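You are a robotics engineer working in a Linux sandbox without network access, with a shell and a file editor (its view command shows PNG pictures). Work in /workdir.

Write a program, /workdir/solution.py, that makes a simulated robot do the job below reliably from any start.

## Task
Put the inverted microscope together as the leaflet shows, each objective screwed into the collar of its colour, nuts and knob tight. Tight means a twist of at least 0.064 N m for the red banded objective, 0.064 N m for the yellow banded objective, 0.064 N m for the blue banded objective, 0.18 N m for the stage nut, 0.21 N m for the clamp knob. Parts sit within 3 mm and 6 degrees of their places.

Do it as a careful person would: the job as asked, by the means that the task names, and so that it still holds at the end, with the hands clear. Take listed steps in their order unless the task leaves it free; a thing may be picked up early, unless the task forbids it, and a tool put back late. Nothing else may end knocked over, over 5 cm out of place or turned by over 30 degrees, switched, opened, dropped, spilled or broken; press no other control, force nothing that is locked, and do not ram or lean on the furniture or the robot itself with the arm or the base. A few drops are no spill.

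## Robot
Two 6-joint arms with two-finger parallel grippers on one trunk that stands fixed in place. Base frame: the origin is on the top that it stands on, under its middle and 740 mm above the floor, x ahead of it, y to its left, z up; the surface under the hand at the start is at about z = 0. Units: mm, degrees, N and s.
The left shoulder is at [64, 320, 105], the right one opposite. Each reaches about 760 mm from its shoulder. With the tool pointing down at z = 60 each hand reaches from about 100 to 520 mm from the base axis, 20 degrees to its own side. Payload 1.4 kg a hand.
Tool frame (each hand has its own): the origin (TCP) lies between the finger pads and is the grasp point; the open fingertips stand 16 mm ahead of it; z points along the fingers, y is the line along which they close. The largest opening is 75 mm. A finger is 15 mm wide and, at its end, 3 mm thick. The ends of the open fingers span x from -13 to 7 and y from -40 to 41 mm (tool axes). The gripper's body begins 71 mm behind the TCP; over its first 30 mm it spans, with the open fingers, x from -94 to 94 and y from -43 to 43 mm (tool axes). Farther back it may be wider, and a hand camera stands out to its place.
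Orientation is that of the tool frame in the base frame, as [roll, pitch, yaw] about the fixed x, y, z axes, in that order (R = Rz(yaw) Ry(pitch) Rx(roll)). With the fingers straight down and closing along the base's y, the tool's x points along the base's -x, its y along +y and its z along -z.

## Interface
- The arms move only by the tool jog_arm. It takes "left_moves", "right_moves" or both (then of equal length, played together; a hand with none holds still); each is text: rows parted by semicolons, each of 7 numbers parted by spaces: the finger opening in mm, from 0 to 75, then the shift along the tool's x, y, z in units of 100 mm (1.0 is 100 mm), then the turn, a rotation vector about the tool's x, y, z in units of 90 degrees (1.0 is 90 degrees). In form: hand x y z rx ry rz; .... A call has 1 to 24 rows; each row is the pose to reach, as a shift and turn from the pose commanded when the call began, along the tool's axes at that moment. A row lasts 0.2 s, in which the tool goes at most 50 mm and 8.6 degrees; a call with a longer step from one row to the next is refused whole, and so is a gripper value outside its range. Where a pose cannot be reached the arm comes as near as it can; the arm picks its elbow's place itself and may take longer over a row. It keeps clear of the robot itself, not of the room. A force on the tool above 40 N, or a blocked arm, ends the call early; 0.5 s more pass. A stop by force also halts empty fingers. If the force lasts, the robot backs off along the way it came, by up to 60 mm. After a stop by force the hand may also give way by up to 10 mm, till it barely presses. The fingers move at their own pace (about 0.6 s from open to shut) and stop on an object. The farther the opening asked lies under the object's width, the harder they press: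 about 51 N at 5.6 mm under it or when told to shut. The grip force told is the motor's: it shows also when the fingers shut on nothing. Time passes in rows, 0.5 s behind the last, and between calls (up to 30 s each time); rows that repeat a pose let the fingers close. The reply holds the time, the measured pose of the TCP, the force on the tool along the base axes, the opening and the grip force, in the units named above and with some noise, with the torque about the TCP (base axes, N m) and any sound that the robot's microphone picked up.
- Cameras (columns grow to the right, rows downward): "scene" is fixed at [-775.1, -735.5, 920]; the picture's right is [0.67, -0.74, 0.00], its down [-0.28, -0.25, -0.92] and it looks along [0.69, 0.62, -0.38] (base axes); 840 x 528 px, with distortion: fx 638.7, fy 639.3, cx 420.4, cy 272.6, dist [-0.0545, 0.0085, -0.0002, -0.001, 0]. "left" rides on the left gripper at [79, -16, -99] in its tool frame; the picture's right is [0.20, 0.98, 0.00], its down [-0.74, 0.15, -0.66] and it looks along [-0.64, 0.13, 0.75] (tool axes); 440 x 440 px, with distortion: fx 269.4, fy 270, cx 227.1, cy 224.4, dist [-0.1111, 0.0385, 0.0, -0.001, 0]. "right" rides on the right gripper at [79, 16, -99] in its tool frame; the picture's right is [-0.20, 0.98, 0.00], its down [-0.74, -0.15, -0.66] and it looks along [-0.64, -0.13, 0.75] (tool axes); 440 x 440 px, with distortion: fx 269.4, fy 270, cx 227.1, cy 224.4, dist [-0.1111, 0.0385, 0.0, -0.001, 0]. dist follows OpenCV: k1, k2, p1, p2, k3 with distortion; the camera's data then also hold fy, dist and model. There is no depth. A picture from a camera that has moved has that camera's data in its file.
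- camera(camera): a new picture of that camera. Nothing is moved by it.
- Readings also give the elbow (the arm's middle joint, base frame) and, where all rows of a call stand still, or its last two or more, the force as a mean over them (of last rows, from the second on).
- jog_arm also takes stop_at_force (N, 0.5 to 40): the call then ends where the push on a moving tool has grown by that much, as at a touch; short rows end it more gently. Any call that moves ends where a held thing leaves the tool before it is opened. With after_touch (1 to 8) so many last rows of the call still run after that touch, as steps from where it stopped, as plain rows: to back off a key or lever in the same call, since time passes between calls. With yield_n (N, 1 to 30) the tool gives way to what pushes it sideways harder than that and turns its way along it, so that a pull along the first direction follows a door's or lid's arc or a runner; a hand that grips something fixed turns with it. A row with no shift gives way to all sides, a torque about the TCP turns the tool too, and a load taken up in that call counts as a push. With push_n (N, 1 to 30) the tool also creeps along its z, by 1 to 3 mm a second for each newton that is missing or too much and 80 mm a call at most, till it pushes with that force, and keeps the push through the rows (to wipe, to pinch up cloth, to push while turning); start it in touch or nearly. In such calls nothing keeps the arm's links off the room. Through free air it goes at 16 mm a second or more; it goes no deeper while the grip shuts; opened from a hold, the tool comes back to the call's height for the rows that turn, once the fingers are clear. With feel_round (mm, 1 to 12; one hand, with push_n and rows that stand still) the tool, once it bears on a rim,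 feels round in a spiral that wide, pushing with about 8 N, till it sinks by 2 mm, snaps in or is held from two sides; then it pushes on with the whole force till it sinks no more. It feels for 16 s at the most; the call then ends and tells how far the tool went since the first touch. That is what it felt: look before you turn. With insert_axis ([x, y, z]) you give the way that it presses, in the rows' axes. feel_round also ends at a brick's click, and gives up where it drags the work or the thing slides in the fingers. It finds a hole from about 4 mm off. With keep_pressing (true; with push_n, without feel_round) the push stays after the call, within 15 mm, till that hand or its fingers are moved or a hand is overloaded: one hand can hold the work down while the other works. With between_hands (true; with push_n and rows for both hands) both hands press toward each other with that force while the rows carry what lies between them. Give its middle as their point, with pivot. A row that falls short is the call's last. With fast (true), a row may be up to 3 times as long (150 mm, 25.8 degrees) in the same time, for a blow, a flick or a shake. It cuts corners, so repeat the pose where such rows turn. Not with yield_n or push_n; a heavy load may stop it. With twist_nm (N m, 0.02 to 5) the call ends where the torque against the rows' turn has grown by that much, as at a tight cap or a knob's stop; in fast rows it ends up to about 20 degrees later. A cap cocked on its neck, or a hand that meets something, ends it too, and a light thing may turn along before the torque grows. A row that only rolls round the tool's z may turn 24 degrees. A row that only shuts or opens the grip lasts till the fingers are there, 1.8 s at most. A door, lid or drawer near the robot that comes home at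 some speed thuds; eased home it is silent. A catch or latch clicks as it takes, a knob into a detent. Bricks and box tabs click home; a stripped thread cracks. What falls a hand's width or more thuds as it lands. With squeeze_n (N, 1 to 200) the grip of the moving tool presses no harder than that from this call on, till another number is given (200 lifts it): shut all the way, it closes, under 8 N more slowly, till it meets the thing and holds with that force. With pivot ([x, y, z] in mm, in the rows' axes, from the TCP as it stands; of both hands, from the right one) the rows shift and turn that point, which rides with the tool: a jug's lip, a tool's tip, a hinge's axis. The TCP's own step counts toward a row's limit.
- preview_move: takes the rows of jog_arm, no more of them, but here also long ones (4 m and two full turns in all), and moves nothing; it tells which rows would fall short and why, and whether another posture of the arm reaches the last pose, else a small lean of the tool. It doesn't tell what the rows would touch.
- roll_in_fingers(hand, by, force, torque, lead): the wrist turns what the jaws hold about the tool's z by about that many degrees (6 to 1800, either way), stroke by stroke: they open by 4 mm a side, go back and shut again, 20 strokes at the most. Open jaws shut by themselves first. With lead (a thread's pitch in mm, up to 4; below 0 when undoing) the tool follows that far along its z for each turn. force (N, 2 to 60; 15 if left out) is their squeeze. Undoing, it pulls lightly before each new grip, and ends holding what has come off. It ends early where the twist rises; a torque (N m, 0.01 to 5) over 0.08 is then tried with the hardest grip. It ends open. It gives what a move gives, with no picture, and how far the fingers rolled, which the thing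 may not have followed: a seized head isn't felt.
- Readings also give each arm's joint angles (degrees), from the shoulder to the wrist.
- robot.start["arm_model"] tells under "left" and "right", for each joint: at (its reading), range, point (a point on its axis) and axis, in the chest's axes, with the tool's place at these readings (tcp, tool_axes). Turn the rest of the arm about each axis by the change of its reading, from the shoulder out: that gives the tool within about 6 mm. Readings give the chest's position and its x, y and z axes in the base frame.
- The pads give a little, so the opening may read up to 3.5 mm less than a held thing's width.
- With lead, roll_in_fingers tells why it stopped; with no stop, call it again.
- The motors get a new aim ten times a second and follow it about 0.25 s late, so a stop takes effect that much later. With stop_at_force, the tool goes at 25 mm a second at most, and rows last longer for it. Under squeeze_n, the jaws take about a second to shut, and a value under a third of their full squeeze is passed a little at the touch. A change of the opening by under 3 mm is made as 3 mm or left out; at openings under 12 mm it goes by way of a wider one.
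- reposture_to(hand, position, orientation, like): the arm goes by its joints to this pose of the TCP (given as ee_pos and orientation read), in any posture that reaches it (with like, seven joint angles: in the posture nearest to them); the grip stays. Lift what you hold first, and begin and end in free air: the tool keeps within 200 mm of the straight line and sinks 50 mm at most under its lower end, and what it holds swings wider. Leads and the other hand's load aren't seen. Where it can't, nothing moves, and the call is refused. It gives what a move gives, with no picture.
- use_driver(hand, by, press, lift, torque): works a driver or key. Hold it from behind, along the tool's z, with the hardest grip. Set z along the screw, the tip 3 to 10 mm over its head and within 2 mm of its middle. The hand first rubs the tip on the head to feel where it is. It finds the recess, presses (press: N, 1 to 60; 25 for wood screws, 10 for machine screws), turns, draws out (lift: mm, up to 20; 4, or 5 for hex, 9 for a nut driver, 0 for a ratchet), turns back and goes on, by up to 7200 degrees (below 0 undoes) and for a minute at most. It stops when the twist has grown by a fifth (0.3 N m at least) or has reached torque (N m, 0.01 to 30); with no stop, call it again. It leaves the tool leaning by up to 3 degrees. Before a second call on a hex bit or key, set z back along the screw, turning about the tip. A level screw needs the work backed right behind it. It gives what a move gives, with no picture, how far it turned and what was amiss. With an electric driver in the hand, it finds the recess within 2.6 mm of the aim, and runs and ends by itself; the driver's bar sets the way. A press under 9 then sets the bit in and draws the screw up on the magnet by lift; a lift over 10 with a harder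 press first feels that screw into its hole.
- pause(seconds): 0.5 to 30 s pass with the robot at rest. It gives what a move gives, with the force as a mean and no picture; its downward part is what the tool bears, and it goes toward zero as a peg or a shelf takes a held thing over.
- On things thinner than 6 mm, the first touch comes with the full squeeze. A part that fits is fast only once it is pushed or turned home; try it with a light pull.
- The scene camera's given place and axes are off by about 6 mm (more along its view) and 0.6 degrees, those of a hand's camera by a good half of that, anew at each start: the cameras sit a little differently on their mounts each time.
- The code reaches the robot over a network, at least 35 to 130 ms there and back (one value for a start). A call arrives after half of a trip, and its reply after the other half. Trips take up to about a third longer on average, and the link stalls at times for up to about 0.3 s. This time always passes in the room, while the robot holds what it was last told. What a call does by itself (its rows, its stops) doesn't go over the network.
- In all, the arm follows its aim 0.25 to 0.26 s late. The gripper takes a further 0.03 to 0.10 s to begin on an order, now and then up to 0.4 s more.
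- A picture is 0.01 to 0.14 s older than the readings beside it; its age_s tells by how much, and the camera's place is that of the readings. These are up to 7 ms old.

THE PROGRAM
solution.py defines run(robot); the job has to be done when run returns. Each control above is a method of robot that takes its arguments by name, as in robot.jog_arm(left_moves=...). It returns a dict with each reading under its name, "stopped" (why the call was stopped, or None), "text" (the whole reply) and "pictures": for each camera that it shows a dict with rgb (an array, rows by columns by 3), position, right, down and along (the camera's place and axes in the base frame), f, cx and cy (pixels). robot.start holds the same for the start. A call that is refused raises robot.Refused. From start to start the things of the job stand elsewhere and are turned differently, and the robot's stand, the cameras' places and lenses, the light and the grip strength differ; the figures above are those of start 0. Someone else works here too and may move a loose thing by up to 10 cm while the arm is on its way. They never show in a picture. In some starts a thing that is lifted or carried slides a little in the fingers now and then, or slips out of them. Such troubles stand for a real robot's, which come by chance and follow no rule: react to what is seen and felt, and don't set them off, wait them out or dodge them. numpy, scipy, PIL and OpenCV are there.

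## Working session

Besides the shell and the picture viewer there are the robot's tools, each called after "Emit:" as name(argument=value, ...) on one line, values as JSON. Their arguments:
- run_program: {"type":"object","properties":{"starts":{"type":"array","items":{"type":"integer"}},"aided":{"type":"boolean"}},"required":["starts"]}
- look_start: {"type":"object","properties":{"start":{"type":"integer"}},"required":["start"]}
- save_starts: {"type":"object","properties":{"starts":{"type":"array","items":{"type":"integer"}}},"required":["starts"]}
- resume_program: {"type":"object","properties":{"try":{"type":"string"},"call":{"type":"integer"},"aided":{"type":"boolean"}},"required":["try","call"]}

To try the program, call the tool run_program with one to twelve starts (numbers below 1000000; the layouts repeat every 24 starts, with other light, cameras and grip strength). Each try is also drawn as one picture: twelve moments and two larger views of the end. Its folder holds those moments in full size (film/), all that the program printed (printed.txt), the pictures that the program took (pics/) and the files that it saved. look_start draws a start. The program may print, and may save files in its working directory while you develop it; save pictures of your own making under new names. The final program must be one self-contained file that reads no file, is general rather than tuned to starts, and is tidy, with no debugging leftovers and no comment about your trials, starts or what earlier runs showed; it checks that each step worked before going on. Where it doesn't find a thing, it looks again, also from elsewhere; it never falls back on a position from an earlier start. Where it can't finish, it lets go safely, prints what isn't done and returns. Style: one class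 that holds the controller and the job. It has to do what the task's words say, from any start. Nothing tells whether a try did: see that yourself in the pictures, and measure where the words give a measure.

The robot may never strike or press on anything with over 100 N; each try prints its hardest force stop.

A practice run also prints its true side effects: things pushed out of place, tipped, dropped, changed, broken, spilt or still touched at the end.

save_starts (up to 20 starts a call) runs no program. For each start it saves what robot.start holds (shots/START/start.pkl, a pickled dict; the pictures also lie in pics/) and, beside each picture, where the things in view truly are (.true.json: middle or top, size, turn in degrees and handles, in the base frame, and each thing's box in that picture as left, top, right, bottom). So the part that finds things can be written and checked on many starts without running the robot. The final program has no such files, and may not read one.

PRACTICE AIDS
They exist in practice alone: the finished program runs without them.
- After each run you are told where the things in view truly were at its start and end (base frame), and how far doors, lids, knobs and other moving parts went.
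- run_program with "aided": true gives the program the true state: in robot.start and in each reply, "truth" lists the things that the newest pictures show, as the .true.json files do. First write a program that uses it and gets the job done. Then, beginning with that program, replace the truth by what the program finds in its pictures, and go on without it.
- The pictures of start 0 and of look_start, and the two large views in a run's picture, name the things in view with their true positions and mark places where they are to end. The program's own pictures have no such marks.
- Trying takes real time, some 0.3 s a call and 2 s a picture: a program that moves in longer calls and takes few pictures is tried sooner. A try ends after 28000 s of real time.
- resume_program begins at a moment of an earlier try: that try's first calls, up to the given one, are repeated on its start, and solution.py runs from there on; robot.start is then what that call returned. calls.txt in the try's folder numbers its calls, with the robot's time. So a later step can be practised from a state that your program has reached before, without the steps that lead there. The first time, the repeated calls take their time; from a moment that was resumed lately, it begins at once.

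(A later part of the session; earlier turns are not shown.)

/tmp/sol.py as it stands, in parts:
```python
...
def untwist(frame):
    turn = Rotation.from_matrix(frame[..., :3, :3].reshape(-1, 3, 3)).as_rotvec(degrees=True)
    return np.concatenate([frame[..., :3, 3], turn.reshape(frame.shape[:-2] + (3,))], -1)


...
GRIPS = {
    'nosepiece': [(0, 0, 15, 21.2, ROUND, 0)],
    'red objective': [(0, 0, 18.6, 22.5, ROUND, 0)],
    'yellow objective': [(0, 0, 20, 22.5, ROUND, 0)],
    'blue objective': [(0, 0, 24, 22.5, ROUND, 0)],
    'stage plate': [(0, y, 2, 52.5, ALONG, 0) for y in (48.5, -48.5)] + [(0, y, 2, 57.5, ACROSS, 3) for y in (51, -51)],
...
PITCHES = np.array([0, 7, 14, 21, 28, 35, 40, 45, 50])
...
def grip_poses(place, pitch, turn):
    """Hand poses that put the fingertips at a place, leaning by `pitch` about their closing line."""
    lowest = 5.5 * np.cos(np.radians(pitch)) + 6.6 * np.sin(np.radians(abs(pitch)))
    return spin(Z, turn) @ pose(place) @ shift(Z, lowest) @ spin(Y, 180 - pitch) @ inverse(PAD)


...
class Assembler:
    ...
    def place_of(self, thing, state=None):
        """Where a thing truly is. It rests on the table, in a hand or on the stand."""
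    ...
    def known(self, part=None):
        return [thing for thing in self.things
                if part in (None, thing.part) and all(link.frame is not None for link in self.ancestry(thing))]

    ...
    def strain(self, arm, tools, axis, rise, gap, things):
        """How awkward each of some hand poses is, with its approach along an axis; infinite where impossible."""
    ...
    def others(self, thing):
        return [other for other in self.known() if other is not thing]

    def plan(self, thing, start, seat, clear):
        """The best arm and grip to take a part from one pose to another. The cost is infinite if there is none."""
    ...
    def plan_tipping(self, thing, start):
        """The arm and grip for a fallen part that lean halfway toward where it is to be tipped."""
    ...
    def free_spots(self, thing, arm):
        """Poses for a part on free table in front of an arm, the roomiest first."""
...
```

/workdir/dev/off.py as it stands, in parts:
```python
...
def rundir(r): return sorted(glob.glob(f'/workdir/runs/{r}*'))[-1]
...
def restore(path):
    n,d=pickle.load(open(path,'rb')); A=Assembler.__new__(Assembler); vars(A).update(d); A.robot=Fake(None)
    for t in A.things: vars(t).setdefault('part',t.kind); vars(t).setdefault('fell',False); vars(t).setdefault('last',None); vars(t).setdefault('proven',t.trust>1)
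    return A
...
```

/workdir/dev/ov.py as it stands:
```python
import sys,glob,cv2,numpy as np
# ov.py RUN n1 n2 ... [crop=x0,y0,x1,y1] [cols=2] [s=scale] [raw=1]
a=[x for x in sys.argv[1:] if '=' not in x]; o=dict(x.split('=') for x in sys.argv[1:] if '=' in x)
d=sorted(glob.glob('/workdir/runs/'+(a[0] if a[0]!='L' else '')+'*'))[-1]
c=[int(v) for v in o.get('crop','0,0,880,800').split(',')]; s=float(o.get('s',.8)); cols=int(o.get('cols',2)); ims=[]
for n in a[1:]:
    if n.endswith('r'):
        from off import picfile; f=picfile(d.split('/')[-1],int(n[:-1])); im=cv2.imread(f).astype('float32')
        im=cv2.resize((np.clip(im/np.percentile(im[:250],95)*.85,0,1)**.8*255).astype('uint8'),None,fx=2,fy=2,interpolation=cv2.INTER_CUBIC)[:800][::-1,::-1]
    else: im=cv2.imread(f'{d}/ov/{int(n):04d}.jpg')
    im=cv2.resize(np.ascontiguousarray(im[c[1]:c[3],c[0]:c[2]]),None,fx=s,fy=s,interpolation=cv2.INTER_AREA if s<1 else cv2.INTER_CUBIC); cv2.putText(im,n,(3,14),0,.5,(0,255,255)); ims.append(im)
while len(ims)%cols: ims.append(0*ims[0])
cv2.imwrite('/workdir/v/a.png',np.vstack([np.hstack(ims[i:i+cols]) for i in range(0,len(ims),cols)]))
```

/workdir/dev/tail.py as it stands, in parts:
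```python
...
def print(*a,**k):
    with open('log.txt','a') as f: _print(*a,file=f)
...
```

Emit:
run_program(starts=[0,1,2,6,7,8])

```text
start 0: the program ran to its end; ended at 554 s after 258 calls; force stops 0; side effects: none; picture: runs/034_start0/film.png
truly, at the start (base frame, mm): microscope stand middle [330.0, 290.0, 66.0], turned -82.0 degrees; nosepiece middle [195.0, 531.0, 13.0], turned -90.0 degrees; stage plate middle [195.0, 22.0, 5.0], turned -100.0 degrees; dish ring middle [379.0, 525.0, 9.0], turned -89.0 degrees; culture dish middle [370.0, -114.0, 7.0], turned -116.0 degrees; lamp pillar middle [320.0, -25.0, 91.0], turned -54.0 degrees; lamp arm middle [468.0, -80.0, 11.0], turned -101.0 degrees; condenser middle [492.0, 531.0, 24.0], turned -72.0 degrees; light filter middle [197.0, -142.0, 7.0], turned -65.0 degrees; lamp housing middle [477.0, 617.0, 25.0], turned -86.0 degrees; eyepiece middle [267.0, 634.0, 27.0], turned -112.0 degrees; eyecup middle [380.0, 619.0, 10.0], turned -108.0 degrees; eyepiece middle [536.0, 681.0, 27.0], turned -124.0 degrees; eyecup middle [424.0, 692.0, 10.0], turned -65.0 degrees; red banded objective middle [107.0, 511.0, 17.0], turned -103.0 degrees; yellow banded objective middle [216.0, 670.0, 20.0], turned -78.0 degrees
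truly, at the end (base frame, mm): microscope stand middle [330.0, 290.0, 66.0], turned -82.0 degrees; nosepiece middle [195.0, 531.0, 13.0], turned -90.0 degrees; stage plate middle [195.0, 22.0, 5.0], turned -100.0 degrees; lamp pillar middle [320.0, -25.0, 91.0], turned -54.0 degrees; lamp arm middle [468.0, -80.0, 11.0], turned -101.0 degrees; condenser middle [268.0, 703.0, 24.0], turned -44.0 degrees; light filter middle [197.0, -142.0, 7.0], turned -65.0 degrees; lamp housing middle [477.0, 617.0, 25.0], turned -86.0 degrees; eyepiece middle [267.0, 634.0, 27.0], turned -112.0 degrees; eyecup middle [380.0, 619.0, 10.0], turned -108.0 degrees; eyepiece middle [536.0, 681.0, 27.0], turned -124.0 degrees; eyecup middle [424.0, 692.0, 10.0], turned -65.0 degrees; red banded objective middle [107.0, 511.0, 17.0], turned -103.0 degrees; yellow banded objective middle [216.0, 670.0, 20.0], turned -78.0 degrees; blue banded objective middle [191.0, 744.0, 23.0], turned -74.0 degrees; stage nut middle [357.0, 46.0, 7.0], turned -80.0 degrees
real time 880 cpu 120

start 1: the program ran to its end; ended at 999 s after 392 calls; force stops 1, the hardest at 46 N; side effects: none; picture: runs/034_start1/film.png
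truly, at the start (base frame, mm): microscope stand middle [336.0, 305.0, 66.0], turned -79.0 degrees; nosepiece middle [139.0, 532.0, 13.0], turned -116.0 degrees; stage plate middle [223.0, 2.0, 5.0], turned -76.0 degrees; dish ring middle [330.0, 556.0, 9.0], turned -88.0 degrees; culture dish middle [313.0, -176.0, 7.0], turned -77.0 degrees; lamp pillar middle [368.0, -62.0, 91.0], turned -91.0 degrees; lamp arm middle [450.0, -73.0, 11.0], turned -84.0 degrees; condenser middle [445.0, 525.0, 24.0], turned -90.0 degrees; light filter middle [93.0, -78.0, 7.0], turned -92.0 degrees; lamp housing middle [447.0, 596.0, 25.0], turned -104.0 degrees; eyepiece middle [234.0, 592.0, 27.0], turned -98.0 degrees; eyecup middle [303.0, 633.0, 10.0], turned -117.0 degrees; eyepiece middle [535.0, 581.0, 27.0], turned -86.0 degrees; eyecup middle [386.0, 727.0, 10.0], turned -119.0 degrees; red banded objective middle [250.0, 499.0, 17.0], turned -114.0 degrees; yellow banded objective middle [150.0, 633.0, 20.0], turned -118.0 degrees
truly, at the end (base frame, mm): microscope stand middle [336.0, 305.0, 66.0], turned -79.0 degrees; nosepiece middle [139.0, 532.0, 13.0], turned -116.0 degrees; stage plate middle [223.0, 2.0, 5.0], turned -76.0 degrees; culture dish middle [313.0, -176.0, 7.0], turned -77.0 degrees; lamp pillar middle [368.0, -62.0, 91.0], turned -91.0 degrees; lamp arm middle [450.0, -73.0, 11.0], turned -84.0 degrees; condenser middle [190.0, 136.0, 18.0], turned 170.0 degrees; light filter middle [93.0, -78.0, 7.0], turned -92.0 degrees; lamp housing middle [220.0, -186.0, 25.0], turned -48.0 degrees; eyepiece middle [234.0, 592.0, 27.0], turned -98.0 degrees; eyecup middle [303.0, 633.0, 10.0], turned -117.0 degrees; eyepiece middle [535.0, 581.0, 27.0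], turned -86.0 degrees; yellow banded objective middle [150.0, 633.0, 20.0], turned -118.0 degrees; blue banded objective middle [195.0, 697.0, 23.0], turned -91.0 degrees; stage nut middle [385.0, 33.0, 7.0], turned -96.0 degrees; stage nut middle [416.0, 78.0, 7.0], turned -100.0 degrees
real time 1521 cpu 289

start 2: the program ran to its end; ended at 558 s after 239 calls; force stops 0; side effects: none; picture: runs/034_start2/film.png
truly, at the start (base frame, mm): microscope stand middle [308.0, 295.0, 66.0], turned -74.0 degrees; nosepiece middle [220.0, 548.0, 13.0], turned -81.0 degrees; stage plate middle [211.0, 1.0, 5.0], turned -75.0 degrees; culture dish middle [205.0, -155.0, 7.0], turned -83.0 degrees; lamp pillar middle [380.0, -172.0, 91.0], turned -114.0 degrees; lamp arm middle [457.0, -85.0, 11.0], turned -100.0 degrees; condenser middle [442.0, 538.0, 24.0], turned -110.0 degrees; light filter middle [341.0, -39.0, 7.0], turned -109.0 degrees; lamp housing middle [494.0, 618.0, 25.0], turned -119.0 degrees; eyepiece middle [322.0, 606.0, 27.0], turned -129.0 degrees; eyecup middle [424.0, 605.0, 10.0], turned -98.0 degrees; eyepiece middle [461.0, 693.0, 27.0], turned -99.0 degrees; eyecup middle [349.0, 680.0, 10.0], turned -115.0 degrees; red banded objective middle [273.0, 658.0, 17.0], turned -84.0 degrees; yellow banded objective middle [270.0, 699.0, 20.0], turned -100.0 degrees; blue banded objective middle [136.0, 570.0, 23.0], turned -57.0 degrees
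truly, at the end (base frame, mm): microscope stand middle [308.0, 295.0, 66.0], turned -74.0 degrees; nosepiece middle [220.0, 548.0, 13.0], turned -81.0 degrees; stage plate middle [211.0, 1.0, 5.0], turned -75.0 degrees; culture dish middle [205.0, -155.0, 7.0], turned -83.0 degrees; lamp pillar middle [380.0, -172.0, 91.0], turned -114.0 degrees; lamp arm middle [457.0, -85.0, 11.0], turned -100.0 degrees; light filter middle [341.0, -39.0, 7.0], turned -109.0 degrees; eyepiece middle [322.0, 606.0, 27.0], turned -129.0 degrees; eyecup middle [139.0, 640.0, 10.0], turned -21.0 degrees; eyepiece middle [461.0, 693.0, 27.0], turned -99.0 degrees; eyecup middle [349.0, 680.0, 10.0], turned -115.0 degrees; red banded objective middle [273.0, 658.0, 17.0], turned -84.0 degrees; yellow banded objective middle [270.0, 699.0, 20.0], turned -100.0 degrees; blue banded objective middle [136.0, 570.0, 23.0], turned -57.0 degrees; stage nut middle [401.0, -47.0, 7.0], turned -123.0 degrees; stage nut middle [452.0, 85.0, 7.0], turned -67.0 degrees
real time 905 cpu 145

start 6: the program ran to its end; ended at 376 s after 168 calls; force stops 0; side effects: none; picture: runs/034_start6/film.png
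truly, at the start (base frame, mm): microscope stand middle [251.0, 290.0, 66.0], turned -94.0 degrees; nosepiece middle [171.0, 545.0, 13.0], turned -94.0 degrees; stage plate middle [185.0, 8.0, 5.0], turned -101.0 degrees; dish ring middle [356.0, 545.0, 9.0], turned -77.0 degrees; culture dish middle [279.0, -126.0, 7.0], turned -107.0 degrees; lamp pillar middle [347.0, -177.0, 91.0], turned -94.0 degrees; lamp arm middle [440.0, -57.0, 11.0], turned -126.0 degrees; condenser middle [405.0, 453.0, 24.0], turned -84.0 degrees; light filter middle [220.0, -157.0, 7.0], turned -64.0 degrees; lamp housing middle [512.0, 549.0, 25.0], turned -115.0 degrees; eyepiece middle [289.0, 545.0, 27.0], turned -101.0 degrees; eyecup middle [389.0, 629.0, 10.0], turned -55.0 degrees; eyepiece middle [346.0, 756.0, 27.0], turned -126.0 degrees; eyecup middle [266.0, 720.0, 10.0], turned -96.0 degrees; red banded objective middle [258.0, 594.0, 17.0], turned -103.0 degrees; yellow banded objective middle [235.0, 664.0, 20.0], turned -85.0 degrees
truly, at the end (base frame, mm): microscope stand middle [251.0, 290.0, 66.0], turned -94.0 degrees; nosepiece middle [171.0, 545.0, 13.0], turned -94.0 degrees; stage plate middle [185.0, 8.0, 5.0], turned -101.0 degrees; culture dish middle [279.0, -126.0, 7.0], turned -107.0 degrees; lamp pillar middle [347.0, -177.0, 91.0], turned -94.0 degrees; lamp arm middle [440.0, -57.0, 11.0], turned -126.0 degrees; condenser middle [405.0, 453.0, 24.0], turned -84.0 degrees; light filter middle [161.0, 664.0, 7.0], turned -105.0 degrees; eyecup middle [161.0, 760.0, 10.0], turned -51.0 degrees; eyepiece middle [346.0, 756.0, 27.0], turned -126.0 degrees; eyecup middle [266.0, 720.0, 10.0], turned -96.0 degrees; red banded objective middle [258.0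, 594.0, 17.0], turned -103.0 degrees; yellow banded objective middle [235.0, 664.0, 20.0], turned -85.0 degrees; blue banded objective middle [91.0, 608.0, 23.0], turned -114.0 degrees; stage nut middle [382.0, 192.0, 7.0], turned -93.0 degrees; stage nut middle [450.0, 133.0, 7.0], turned -83.0 degrees
real time 577 cpu 89

start 7: the program ran to its end; ended at 543 s after 257 calls; force stops 0; side effects: none; picture: runs/034_start7/film.png
truly, at the start (base frame, mm): microscope stand middle [252.0, 293.0, 66.0], turned -83.0 degrees; stage plate middle [229.0, 3.0, 5.0], turned -90.0 degrees; culture dish middle [291.0, -140.0, 7.0], turned -119.0 degrees; lamp pillar middle [385.0, -33.0, 91.0], turned -81.0 degrees; lamp arm middle [470.0, -64.0, 11.0], turned -99.0 degrees; condenser middle [422.0, 436.0, 24.0], turned -73.0 degrees; light filter middle [160.0, -150.0, 7.0], turned -78.0 degrees; lamp housing middle [482.0, 572.0, 25.0], turned -97.0 degrees; eyepiece middle [260.0, 627.0, 27.0], turned -89.0 degrees; eyecup middle [319.0, 645.0, 10.0], turned -74.0 degrees; eyepiece middle [556.0, 631.0, 27.0], turned -98.0 degrees; eyecup middle [317.0, 713.0, 10.0], turned -75.0 degrees; red banded objective middle [144.0, 502.0, 17.0], turned -92.0 degrees; yellow banded objective middle [141.0, 566.0, 20.0], turned -58.0 degrees; blue banded objective middle [130.0, 628.0, 23.0], turned -110.0 degrees; stage nut middle [441.0, 186.0, 7.0], turned -77.0 degrees
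truly, at the end (base frame, mm): microscope stand middle [252.0, 293.0, 66.0], turned -83.0 degrees; stage plate middle [229.0, 3.0, 5.0], turned -90.0 degrees; culture dish middle [291.0, -140.0, 7.0], turned -119.0 degrees; lamp pillar middle [154.0, 741.0, 91.0], turned 62.0 degrees; lamp arm middle [470.0, -64.0, 11.0], turned -99.0 degrees; condenser middle [422.0, 436.0, 24.0], turned -73.0 degrees; light filter middle [160.0, -150.0, 7.0], turned -78.0 degrees; lamp housing middle [482.0, 572.0, 25.0], turned -97.0 degrees; eyepiece middle [310.0, 577.0, 27.0], turned -81.0 degrees; eyepiece middle [556.0, 631.0, 27.0], turned -98.0 degrees; red banded objective middle [207.0, 616.0, 17.0], turned -13.0 degrees; yellow banded objective middle [141.0, 566.0, 20.0], turned -58.0 degrees; blue banded objective middle [130.0, 628.0, 23.0], turned -110.0 degrees; stage nut middle [400.0, 107.0, 7.0], turned -75.0 degrees; clamp knob middle [211.0, 682.0, 8.0], turned -114.0 degrees; tube cap middle [272.0, -679.0, 227.0], turned -22.0 degrees
real time 876 cpu 112

start 8: the program ran to its end; ended at 526 s after 246 calls; force stops 0; side effects: none; picture: runs/034_start8/film.png
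truly, at the start (base frame, mm): microscope stand middle [297.0, 300.0, 66.0], turned -113.0 degrees; nosepiece middle [202.0, 541.0, 13.0], turned -91.0 degrees; stage plate middle [222.0, -8.0, 5.0], turned -97.0 degrees; dish ring middle [366.0, 530.0, 9.0], turned -89.0 degrees; culture dish middle [332.0, -176.0, 7.0], turned -72.0 degrees; lamp pillar middle [342.0, -39.0, 91.0], turned -83.0 degrees; lamp arm middle [422.0, -104.0, 11.0], turned -100.0 degrees; condenser middle [509.0, 469.0, 24.0], turned -77.0 degrees; light filter middle [160.0, -156.0, 7.0], turned -66.0 degrees; lamp housing middle [509.0, 579.0, 25.0], turned -122.0 degrees; eyepiece middle [288.0, 580.0, 27.0], turned -54.0 degrees; eyecup middle [375.0, 631.0, 10.0], turned -91.0 degrees; eyecup middle [382.0, 692.0, 10.0], turned -86.0 degrees; red banded objective middle [222.0, 616.0, 17.0], turned -65.0 degrees; yellow banded objective middle [223.0, 679.0, 20.0], turned -52.0 degrees; blue banded objective middle [227.0, 728.0, 23.0], turned -59.0 degrees
truly, at the end (base frame, mm): microscope stand middle [297.0, 300.0, 66.0], turned -113.0 degrees; nosepiece middle [202.0, 541.0, 13.0], turned -91.0 degrees; stage plate middle [222.0, -8.0, 5.0], turned -97.0 degrees; dish ring middle [167.0, 755.0, 29.0], turned -92.0 degrees; culture dish middle [332.0, -176.0, 7.0], turned -72.0 degrees; lamp pillar middle [342.0, -39.0, 91.0], turned -83.0 degrees; lamp arm middle [422.0, -104.0, 11.0], turned -100.0 degrees; condenser middle [509.0, 469.0, 24.0], turned -77.0 degrees; light filter middle [160.0, -156.0, 7.0], turned -66.0 degrees; lamp housing middle [114.0, 569.0, 25.0], turned -39.0 degrees; eyepiece middle [288.0, 580.0, 27.0], turned -54.0 degrees; eyecup middle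 [375.0, 631.0, 10.0], turned -91.0 degrees; eyepiece middle [163.0, 626.0, 27.0], turned -64.0 degrees; eyecup middle [382.0, 692.0, 10.0], turned -86.0 degrees; red banded objective middle [222.0, 616.0, 17.0], turned -65.0 degrees; yellow banded objective middle [196.0, 682.0, 11.0], turned -110.0 degrees
real time 878 cpu 130
```

```bash
cd /workdir; W=72 dev/F 034
```

```text
## /workdir/runs/034_start0
29 === case blue objective~|39 set down -5 20.9|50 insp 2.27 -3.73 0.83|50 CK laid blue objective~|50 laid at blue objective~ [134.65 618.56   0.01   0.     0.02 -15.76]|52 FOUND blue objective~ 0.67 [134.57 618.16 -16.27] ['blue objective~ 0|64 set down 0 12.51|75 insp -2.52 -0.41 0.71|75 CK blue objective tipped|75 CK === result blue objective~ True
78 === case clamp knob^|87 set down -5 13.63|97 insp 0.58 -8.55 0.77|97 CK laid clamp knob~|97 relay [ 151.88  629.82    0.     -0.     -0.   -150.29] inf 11.58|116 insp -0.82 -2.41 0.85|124 set down -5 16.9|134 insp -1.56 4.56 0.74|134 CK laid clamp knob^|134 laid at clamp knob^ [ 125.91  594.31    0.03    0.02   -0.04 -153.19|137 FOUND clamp knob 0.79 [421.16 686.63   0.  ] ['clamp knob 0.67', 'cl|139 FOUND clamp knob 0.78 [135.32 590.75  -0.  ] ['clamp knob 0.78', 'cl|141 FOUND clamp knob^ 0.72 [125.87 594.19  -0.01] ['clamp knob 0.60', 'c|151 set down -5 12.21|161 insp -0.36 -3.79 0.79|161 CK clamp knob~ tipped|161 relay [138.63 601.03   0.     0.     0.    87.08] inf 7.49|178 insp -0.72 -0.24 0.83|186 set down -5 18.94|197 insp -1.68 0.49 0.81|197 CK clamp knob tipped|197 CK === result clamp knob^ True
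200 === case condenser~|210 set down 0 17.67|220 insp 2.48 -7.71 0.81|220 CK laid condenser~|220 laid at condenser~ [323.7  682.72   0.12   0.04  -0.02 135.64]|231 FOUND condenser~ 0.83 [324.33 683.16 136.6 ] ['condenser 0.48', 'con|231 CK TROUBLE there is no grip for the condenser~|244 set down 0 6.14|254 insp -4.61 -1.14 0.72|254 CK condenser tipped|254 CK === result condenser~ True|
## /workdir/runs/034_start1
23 === case condenser^|34 set down 0 11.65|45 insp 1.53 -3.31 0.8|45 CK laid condenser~|45 relay [129.56 723.98   0.     0.     0.   -18.86] inf 33.2|63 insp 0.9 1.16 0.75|72 set down 10 7.94|83 insp -0.23 2.69 0.74|83 CK laid condenser^|83 laid at condenser^ [147.28 720.93  -0.16   0.11   0.07 -70.41]|85 FOUND condenser^ 0.75 [147.37 721.53  -0.  ] ['condenser 0.48', 'cond|98 set down -10 19.55|101 TEXT ['stopped in row 21 (left hand): the force on the tool passed i|101 CK TROUBLE the arm met something on its way|102 set down -10 18.59|111 insp -3.22 -0.87 0.87|111 relay [209.45 176.45   0.     0.     0.   -87.26] inf 12.66|120 FOUND lamp pillar 0.66 [384.5  -81.69   3.64] []|123 FOUND stage nut 0.64 [416.42  68.13   0.01] []|123 FOUND condenser~ 0.56 [ 245.38  180.77 -150.07] ['stage nut 0.64', '|123 CK TROUBLE the condenser~ is not where it was|131 FOUND stage nut 0.73 [425.05  75.86  -0.  ] []|131 FOUND lamp pillar 0.72 [376.87 -63.78  89.18] []|131 FOUND stage nut 0.66 [394.64  30.62  -0.  ] []|131 FOUND lamp arm 0.62 [ 466.68 -134.94  -83.44] []|133 FOUND condenser~ 0.66 [ 257.51  178.09 -147.86] ['condenser~ 0.66', |135 relay [237.41 167.13   0.     0.     0.   -71.22] inf 11.47|140 FOUND stage nut 0.64 [419.68  65.9   -0.02] []|140 FOUND condenser~ 0.58 [ 249.88  179.25 -150.42] ['stage nut 0.64', '|140 CK TROUBLE the condenser~ is not where it was|149 FOUND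 condenser~ 0.69 [ 256.96  177.59 -147.47] ['stage nut 0.65', '|149 FOUND stage nut 0.65 [394.64  30.71   0.  ] []|151 relay [197.63 118.67   0.     0.     0.    81.3 ] inf 23.43|170 insp -1.83 0.78 0.52|176 FOUND stage nut 0.62 [448.59  70.03  -0.  ] []|178 FOUND stage nut 0.79 [395.57  30.62  -0.  ] []|182 CK TROUBLE the condenser~ is not where it was|182 CK === result condenser^ False
185 === case lamp housing^|194 set down 0 23.84|205 insp 4.26 4.85 0.6|205 CK laid lamp housing~|205 relay [ 141.91  698.2     0.     -0.     -0.   -177.41] inf 13.03|224 insp -0.42 -0.43 0.68|232 set down 0 11.6|243 insp -3.91 1.16 0.66|243 CK laid lamp housing^|243 laid at lamp housing^ [164.34 758.64   0.02  -0.04   0.01 -93.19]|247 FOUND condenser~ 0.7 [196.11 116.1   80.94] ['condenser~ 0.70']|264 CK TROUBLE the lamp housing^ is not where it was|278 FOUND lamp housing^ 0.63 [164.87 758.3   -0.06] ['lamp housing^ 0.62|280 FOUND lamp housing^ 0.56 [163.99 759.95  -0.03] ['lamp housing^ 0.56|288 set down -10 12.84|299 insp -1.52 -10.32 0.63|299 CK lamp housing~ tipped|299 CK TROUBLE there is no grip for the lamp housing~|302 relay [ 186.35 -161.59    0.      0.      0.    109.84] inf 26.15|324 insp -1.65 4.19 0.4|327 insp -10.62 4.26 0.5|335 CK TROUBLE the lamp housing^ is not where it was|342 FOUND lamp housing~ 0.67 [ 187.43 -176.18  111.34] ['lamp housing~ 0|356 set down 0 22.49|368 insp -13.52 -1.35 0.68|368 CK lamp housing tipped|368 CK === result lamp housing^ True
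371 === case light filter~|377 CK TROUBLE the light filter is not where it was|385 FOUND stage plate 0.75 [231.99   0.13 103.72] []|385 FOUND light filter 0.72 [102.45 -81.15  -0.01] ['stage plate 0.74', |387 FOUND lamp housing 0.64 [ 230.91 -188.88    0.01] ['lamp housing 0.6|387 CK === result light filter~ True|
## /workdir/runs/034_start2
28 === case yellow objective~|33 CK TROUBLE the yellow objective is not where it was|38 FOUND yellow objective 0.78 [256.69 703.66  -0.  ] ['yellow objective|40 CK === result yellow objective~ True
42 === case eyecup^|50 set down 0 10.31|60 insp 0.06 -0.79 0.78|60 CK laid eyecup~|60 relay [ 183.77  749.21    0.     -0.     -0.   -175.47] inf 12.59|83 insp -0.67 0.92 0.8|91 set down 15 6.39|101 insp 1.98 -2.21 0.84|101 CK laid eyecup^|101 laid at eyecup^ [149.51 764.28  -0.03  -0.    -0.01 -79.6 ]|113 FOUND lamp housing 0.77 [482.58 623.16  -0.02] []|115 FOUND condenser 0.83 [434.89 538.23  -0.  ] []|115 FOUND eyecup^ 0.57 [285.58 645.02   0.01] ['condenser 0.83', 'eyecup|117 CK TROUBLE the eyecup^ is not where it was|124 FOUND eyecup^ 0.78 [149.75 764.61   0.01] ['eyecup 0.56', 'eyecup^ 0|137 set down -15 25.97|148 insp -1.49 -6.26 0.8|148 CK eyecup~ tipped|148 relay [138.29 676.16   0.     0.     0.    10.01] inf 12.62|167 insp 0.32 0.19 0.85|176 set down 0 6.84|187 insp -7.16 0.44 0.8|187 CK eyecup tipped|187 CK === result eyecup^ True
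190 === case stage nut~|200 set down -5 11.73|210 insp 2.86 0.37 0.63|210 CK laid stage nut~|210 laid at stage nut~ [388.59 102.34  -0.02   0.02  -0.04  46.09]|213 FOUND stage nut~ 0.77 [388.39 101.94  44.77] ['stage nut 0.70', 'sta|223 set down 5 20.97|233 insp -0.13 -0.44 0.57|233 CK stage nut tipped|233 CK === result stage nut~ True|
## /workdir/runs/034_start6
27 === case eyecup~|36 set down 0 11.58|47 insp -0.74 -1.72 0.83|47 CK laid eyecup~|47 laid at eyecup~ [164.11 669.78  -0.02  -0.01  -0.09 -11.64]|50 FOUND eyecup~ 0.7 [163.75 668.24  -8.97] ['eyecup~ 0.70', 'eyecup^ 0.|61 set down 0 6.76|71 insp -0.71 0.26 0.88|71 CK eyecup tipped|71 CK === result eyecup~ True
74 === case light filter^|86 set down -5 15.19|97 insp -3.93 7.57 0.66|97 CK laid light filter~|97 relay [ 171.19  646.44    0.     -0.     -0.   -145.89] inf 12.19|116 insp -0.07 1.54 0.72|124 set down -5 17.75|135 insp -4.26 2.39 0.72|135 CK laid light filter^|135 laid at light filter^ [ 159.91  662.18    8.73    0.28   -5.63 -153.|137 FOUND light filter 0.68 [159.92 662.31   0.01] ['light filter 0.68',|139 CK === result light filter^ True
141 === case lamp pillar on its edge|155 CK TROUBLE the lamp pillar is not where it was|162 FOUND lamp pillar 0.79 [ 340.98 -180.67   88.04] ['lamp pillar 0.79'|164 CK === result lamp pillar on its edge True|
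## /workdir/runs/034_start7
32 === case red objective~|43 set down 5 17.02|54 insp 1.91 6.82 0.63|54 CK laid red objective~|54 laid at red objective~ [118.06 499.45  -0.04  -0.01   0.03  11.32]|56 FOUND red objective~ 0.62 [118.93 499.86  13.34] ['red objective~ 0.6|67 set down 5 6.61|77 insp -4.14 -3.26 0.65|77 CK red objective tipped|77 CK === result red objective~ True
80 === case stage nut^|90 set down -5 16.21|100 insp 1.08 -2.14 0.59|100 CK laid stage nut~|100 relay [ 379.21  619.91    0.     -0.     -0.   -134.94] inf 9.5|118 insp 1.9 0.65 0.62|126 set down -5 18.55|138 insp -2.7 4.81 0.55|138 CK laid stage nut^|138 laid at stage nut^ [ 150.44  479.14    0.     -0.01    0.01 -166.69]|140 FOUND eyecup 0.73 [307.64 646.03  -0.  ] []|140 FOUND stage nut^ 0.68 [150.65 479.16  -0.  ] ['stage nut 0.58', 'sta|143 FOUND eyepiece 0.72 [299.08 578.22   0.05] []|152 set down 5 19.05|156 FOUND eyepiece 0.65 [302.98 579.07  -0.16] []|163 insp -2.6 5.48 0.54|163 CK stage nut~ tipped|163 relay [114.41 505.84   0.     0.     0.    14.19] inf 11.91|182 insp -0.96 0.5 0.78|191 set down 5 24.3|202 insp -1.6 -0.49 0.55|202 CK stage nut tipped|202 CK === result stage nut^ True
205 === case lamp pillar~|216 set down -5 12.58|227 insp 1.75 -1.01 0.81|227 CK laid lamp pillar~|227 laid at lamp pillar~ [122.6  740.45  -0.16  -0.04   0.27   4.02]|230 FOUND lamp pillar~ 0.87 [122.38 740.91   3.9 ] ['lamp pillar~ 0.72',|241 set down 0 6.5|252 insp -0.05 -3.6 0.7|252 CK lamp pillar tipped|252 CK === result lamp pillar~ True|
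## /workdir/runs/034_start8
40 === case eyepiece~|49 set down -5 11.5|59 insp 1.41 -0.35 0.65|59 CK laid eyepiece~|59 laid at eyepiece~ [145.73 643.84  -0.09   0.     0.    -6.82]|61 FOUND eyepiece~ 0.73 [145.91 644.08  -7.12] ['eyepiece~ 0.73']|72 set down 0 7.29|83 insp -4.31 -0.17 0.61|83 CK eyepiece tipped|83 CK === result eyepiece~ True
86 === case dish ring^|96 set down 0 12.88|107 insp 1.28 1.38 0.68|107 CK laid dish ring~|107 relay [ 150.51  711.74    0.     -0.     -0.   -106.32] inf 6.56|125 insp -1.94 -4.34 0.56|133 set down -5 19.29|144 insp -1.35 2.03 0.61|144 CK laid dish ring^|144 laid at dish ring^ [ 154.5   732.95    0.02   -0.     -0.   -146.69]|147 FOUND dish ring^ 0.66 [154.34 732.81  -0.  ] ['dish ring 0.61', 'dis|159 set down 0 11.88|169 insp -1.4 -1.75 0.71|169 CK dish ring~ tipped|169 CK TROUBLE there is no grip for the dish ring~|178 CK === result dish ring^ False
181 === case lamp housing~|190 set down 0 24.01|201 insp 4.37 2.77 0.64|201 CK laid lamp housing~|201 laid at lamp housing~ [100.15 530.67   0.02  -0.04  -0.14 -34.6 ]|203 FOUND lamp housing~ 0.71 [100.56 531.96 -34.92] ['lamp housing~ 0.71|205 relay [119.54 577.72   0.     0.     0.   138.95] inf 12.43|223 insp 0.72 1.68 0.72|232 set down 0 8.74|242 insp -1.9 3.07 0.7|242 CK lamp housing tipped|242 CK === result lamp housing~ True|
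```

```bash
cd /workdir; awk '/^\[9[0-9] |^\[1[0-2][0-9] |^ +\[10[0-9]\]/' runs/034_start1/log.txt | cut -c1-210 | head -32; grep -n "yellow[0-4][0-9]\b" runs/034_start8/log.txt | head -3 | cut -c1-150;  cat > dev/t24.py <<'E'
from off import *
for r,n,part in (('034_start0',231,'condenser'),('034_start8',169,'dish ring'),('034_start1',299,'lamp housing')):
    A=restore(rundir(r)+f'/ck/{n}.pkl'); th=A.known(part)[0]; here=A.place_of(th)
    spots=A.free_spots(th,A.arms[0]); print(len(spots)); spots=spots[:180:3]
    onward=np.array([A.plan_tipping(th,s).cost for s in spots]); print(th.kind,untwist(here),np.isfinite(onward).sum(),np.sort(onward)[:16].round())
    print(np.array([A.plan(th,here,spots[i],16).cost for i in np.argsort(onward)[:16]]).round(),untwist(spots[np.argsort(onward)[:16]])[:,5].round())
    x,y,tip,w,turns,_=GRIPS[th.kind][0]; g=grip_poses((x,y,tip),PITCHES[:,None],np.array(turns)); print(A.strain(A.arms[0],here@g,Z,66,w+16,A.others(th)).T.round())
E
cd dev; python3 t24.py
```

```text
[91 198s] look left 171/233 s2 blue64 condenser^72
[93 202s] look left 265/377 s9 yellow50 blue68 condenser^72
[96 207s] gripped 28.7 29.5 [-0.83 -0.06 -0.91  0.26  0.03  0.33] 58.2
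[98 209s] slip condenser upside down [-1.24 -0.   -0.74  0.06 -0.62  0.04] 1.53
[98 209s] look left 185/228 s4 blue67 condenser^65
[98 209s] in hand [-2.64  0.29 -0.52  0.04 -0.36 -0.05] 28.7 [ 0.5 -0.1 -1.8]
[98 209s] set down -10 19.55
[98 209s] travel left [[ 80.   4. 116.  17.  -3.   4.] [ 12. -39. 117.  73.  24.   6.] [-28. -29. 122.  67.  38.  38.] [-80.   3. 141.  48.  44.  76.]] 152 [ 20.03 -28.13] 20
   [101] TEXT ['stopped in row 21 (left hand): the force on the tool passed its limit at 46 N (the readings are from after the']
[101 228s] CK TROUBLE the arm met something on its way
[102 229s] set down -10 18.59
[102 229s] travel left [[-64.  -6. 136.  70.  58.  62.] [-77.   7. 137.  56.  41.  64.]] 1 [-30.02 -28.13] 20
[104 232s] slip condenser on its side [ 0.62 -0.23 -1.6   0.29  2.24 -0.21] 1.14
[104 232s] look left 224/234 s11 plate85 condenser~84
[104 232s] CK condenser on its side brought
[106 235s] look left 217/229 s5 plate82 condenser~81
[106 235s] lined [  0.95  -1.11   6.66  -0.02 -10.15  -0.07]
[111 242s] slip condenser on its side [-3.32 -0.71 -0.    0.   -0.    0.41] 2.25
[111 242s] look left 113/115 s0 condenser~87
[111 242s] inspected [-3.22 -0.87 -0.    0.   -0.03  0.13] 0.87
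[111 242s] relay [209.45 176.45   0.     0.     0.   -87.26] inf 12.66
[111 242s] plan condenser on its side right cost 46.25 pitch 35 width 39.7 [ 72.  39.  78.  35. -22.  34.]
[111 242s] travel left [[-75.   1. 138.  56.  39.  70.] [-63.  -4. 120.  72.  43.  45.] [ 94. -13.  93.  80.   2.  -1.]] 45 [-13.27  45.  ] 20
[114 255s] travel right [[-30. -13.  92.  78.   0.  -0.] [ 40.  -9.  96.  68. -16.  34.] [ 62.  14.  91.  55. -24.  55.] [ 64.  19.  89.  54. -23.  49.]] 137 [45. 45.] 20
[118 263s] look right 90/200 s6 plate44 nut12 nut19 pillar28 arm32 condenser~26
[118 263s] travel right [[ 65.  19.  88.  55. -23.  50.] [ 63.  23.  83.  59. -14.  55.]] 1 [43.35 39.53] 20
[120 267s] look right 137/332 s32 plate47 nut8 nut15 pillar18 arm27 condenser~39
[120 267s] forget stage nut
[120 267s] forget stage nut
[120 267s] forget lamp pillar
[120 267s] forget lamp arm
[120 267s] FOUND lamp pillar 0.66 [384.5  -81.69   3.64] []
129:[118 264s] look left 193/266 s5 red72 yellow15 blue60 ring~53 eyepiece78
131:[120 266s] look left 184/253 s3 red68 yellow16 blue65 ring~50 eyepiece77
35
condenser on its side [324.33 683.16   0.01   0.03  -0.01 136.6 ] 4 [ 6. 13. 14. 24. inf inf inf inf inf inf inf inf]
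[inf inf inf inf inf inf inf inf inf inf inf inf] [  63.    6.   48.   84.  -25.  -89. -142.  173. -160.   96.  -48.  161.]
[[inf inf inf inf inf inf inf inf inf]
 [inf inf inf inf inf inf inf inf inf]]
153
dish ring on its side [171.16 756.74  -0.03   0.01   0.   177.67] 10 [ 9. 11. 11. 12. 12. 12. 13. 13. 18. 23. inf inf inf inf inf inf]
[inf inf inf inf inf inf inf inf inf inf inf inf inf inf inf inf] [ 52.  18. -13. -88. 143.  40. 120. -32. -28.  98. -55.   2.  87. -60.  92. 155.]
[[inf inf inf inf inf inf inf inf inf]
 [inf inf inf inf inf inf inf inf inf]]
35
lamp housing on its side [437.99 606.79   0.07   0.04  -0.03 146.85] 2 [25. 26. inf inf inf inf inf inf inf inf inf inf]
[inf 30. inf 41. 32. 30. inf 34. 36. inf 36. inf] [  -1.  110.  -47.  -84. -118. -136.  121. -148.  145.  -58.  178.   58.]
[[inf inf inf inf inf inf inf inf inf]
 [inf inf inf inf inf 25. 18. 37. inf]]
```

```bash
cd /workdir; python3 dev/ov.py 034_start1 118 120 s=0.55 cols=2; grep -h -m2 "look right" runs/03[234]*/log.txt | cut -c1-120 | head -24
```

```text
[484 1039s] look right 312/387 s7 stand81 pillar80 arm80 condenser57 filter66 housing59 eyepiece56 eyecup62
[487 1046s] look right 394/492 s7 stand75 nosepiece36 yellow40 plate62 nut29 nut38 pillar74 arm86 condenser64 housing60 
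[354 792s] look right 351/419 s4 stand77 nosepiece44 plate76 dish66 pillar74 arm74
[356 797s] look right 432/552 s2 stand73 nosepiece43 yellow53 blue65 plate75 nut77 arm63
[523 1094s] look right 234/285 s6 stand75 pillar79 arm79 condenser72 housing65 eyecup65
[526 1100s] look right 416/505 s8 stand81 nosepiece46 yellow40 plate64 nut41 nut25 ring49 pillar77 arm82 condenser70 hou
[496 1068s] look right 180/232 s5 stand69 nosepiece45 plate67 nut38 pillar35 arm47 filter33 eyepiece68
[498 1077s] look right 176/210 s21 pillar83 arm74
[515 1106s] look right 225/273 s3 stand78 nosepiece49 plate64 ring26 pillar74 filter73
[518 1112s] look right 132/144 s5 pillar84 arm80 filter63
[81 196s] look right 265/306 s7 plate86 nut76 dish69 pillar64 arm82 filter68
[83 201s] look right 415/504 s15 plate84 nut72 nut67 dish77 pillar64 arm81 filter67
[95 231s] look right 388/423 s5 plate83 nut77 nut74 dish77 arm80 eyecup~14
[114 298s] look right 0/0 s0 eyecup~18
[135 362s] look right 26/61 s3 ring~48
[137 367s] look right 18/20 s2 ring~31 dish80
[118 263s] look right 90/200 s6 plate44 nut12 nut19 pillar28 arm32 condenser~26
[120 267s] look right 137/332 s32 plate47 nut8 nut15 pillar18 arm27 condenser~39
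[145 319s] look right 365/533 s50 nosepiece62 plate63 nut66 nut65 dish46 pillar53 arm65 housing70
[147 324s] look right 326/364 s8 plate96 nut73 dish71 pillar68 arm80
```

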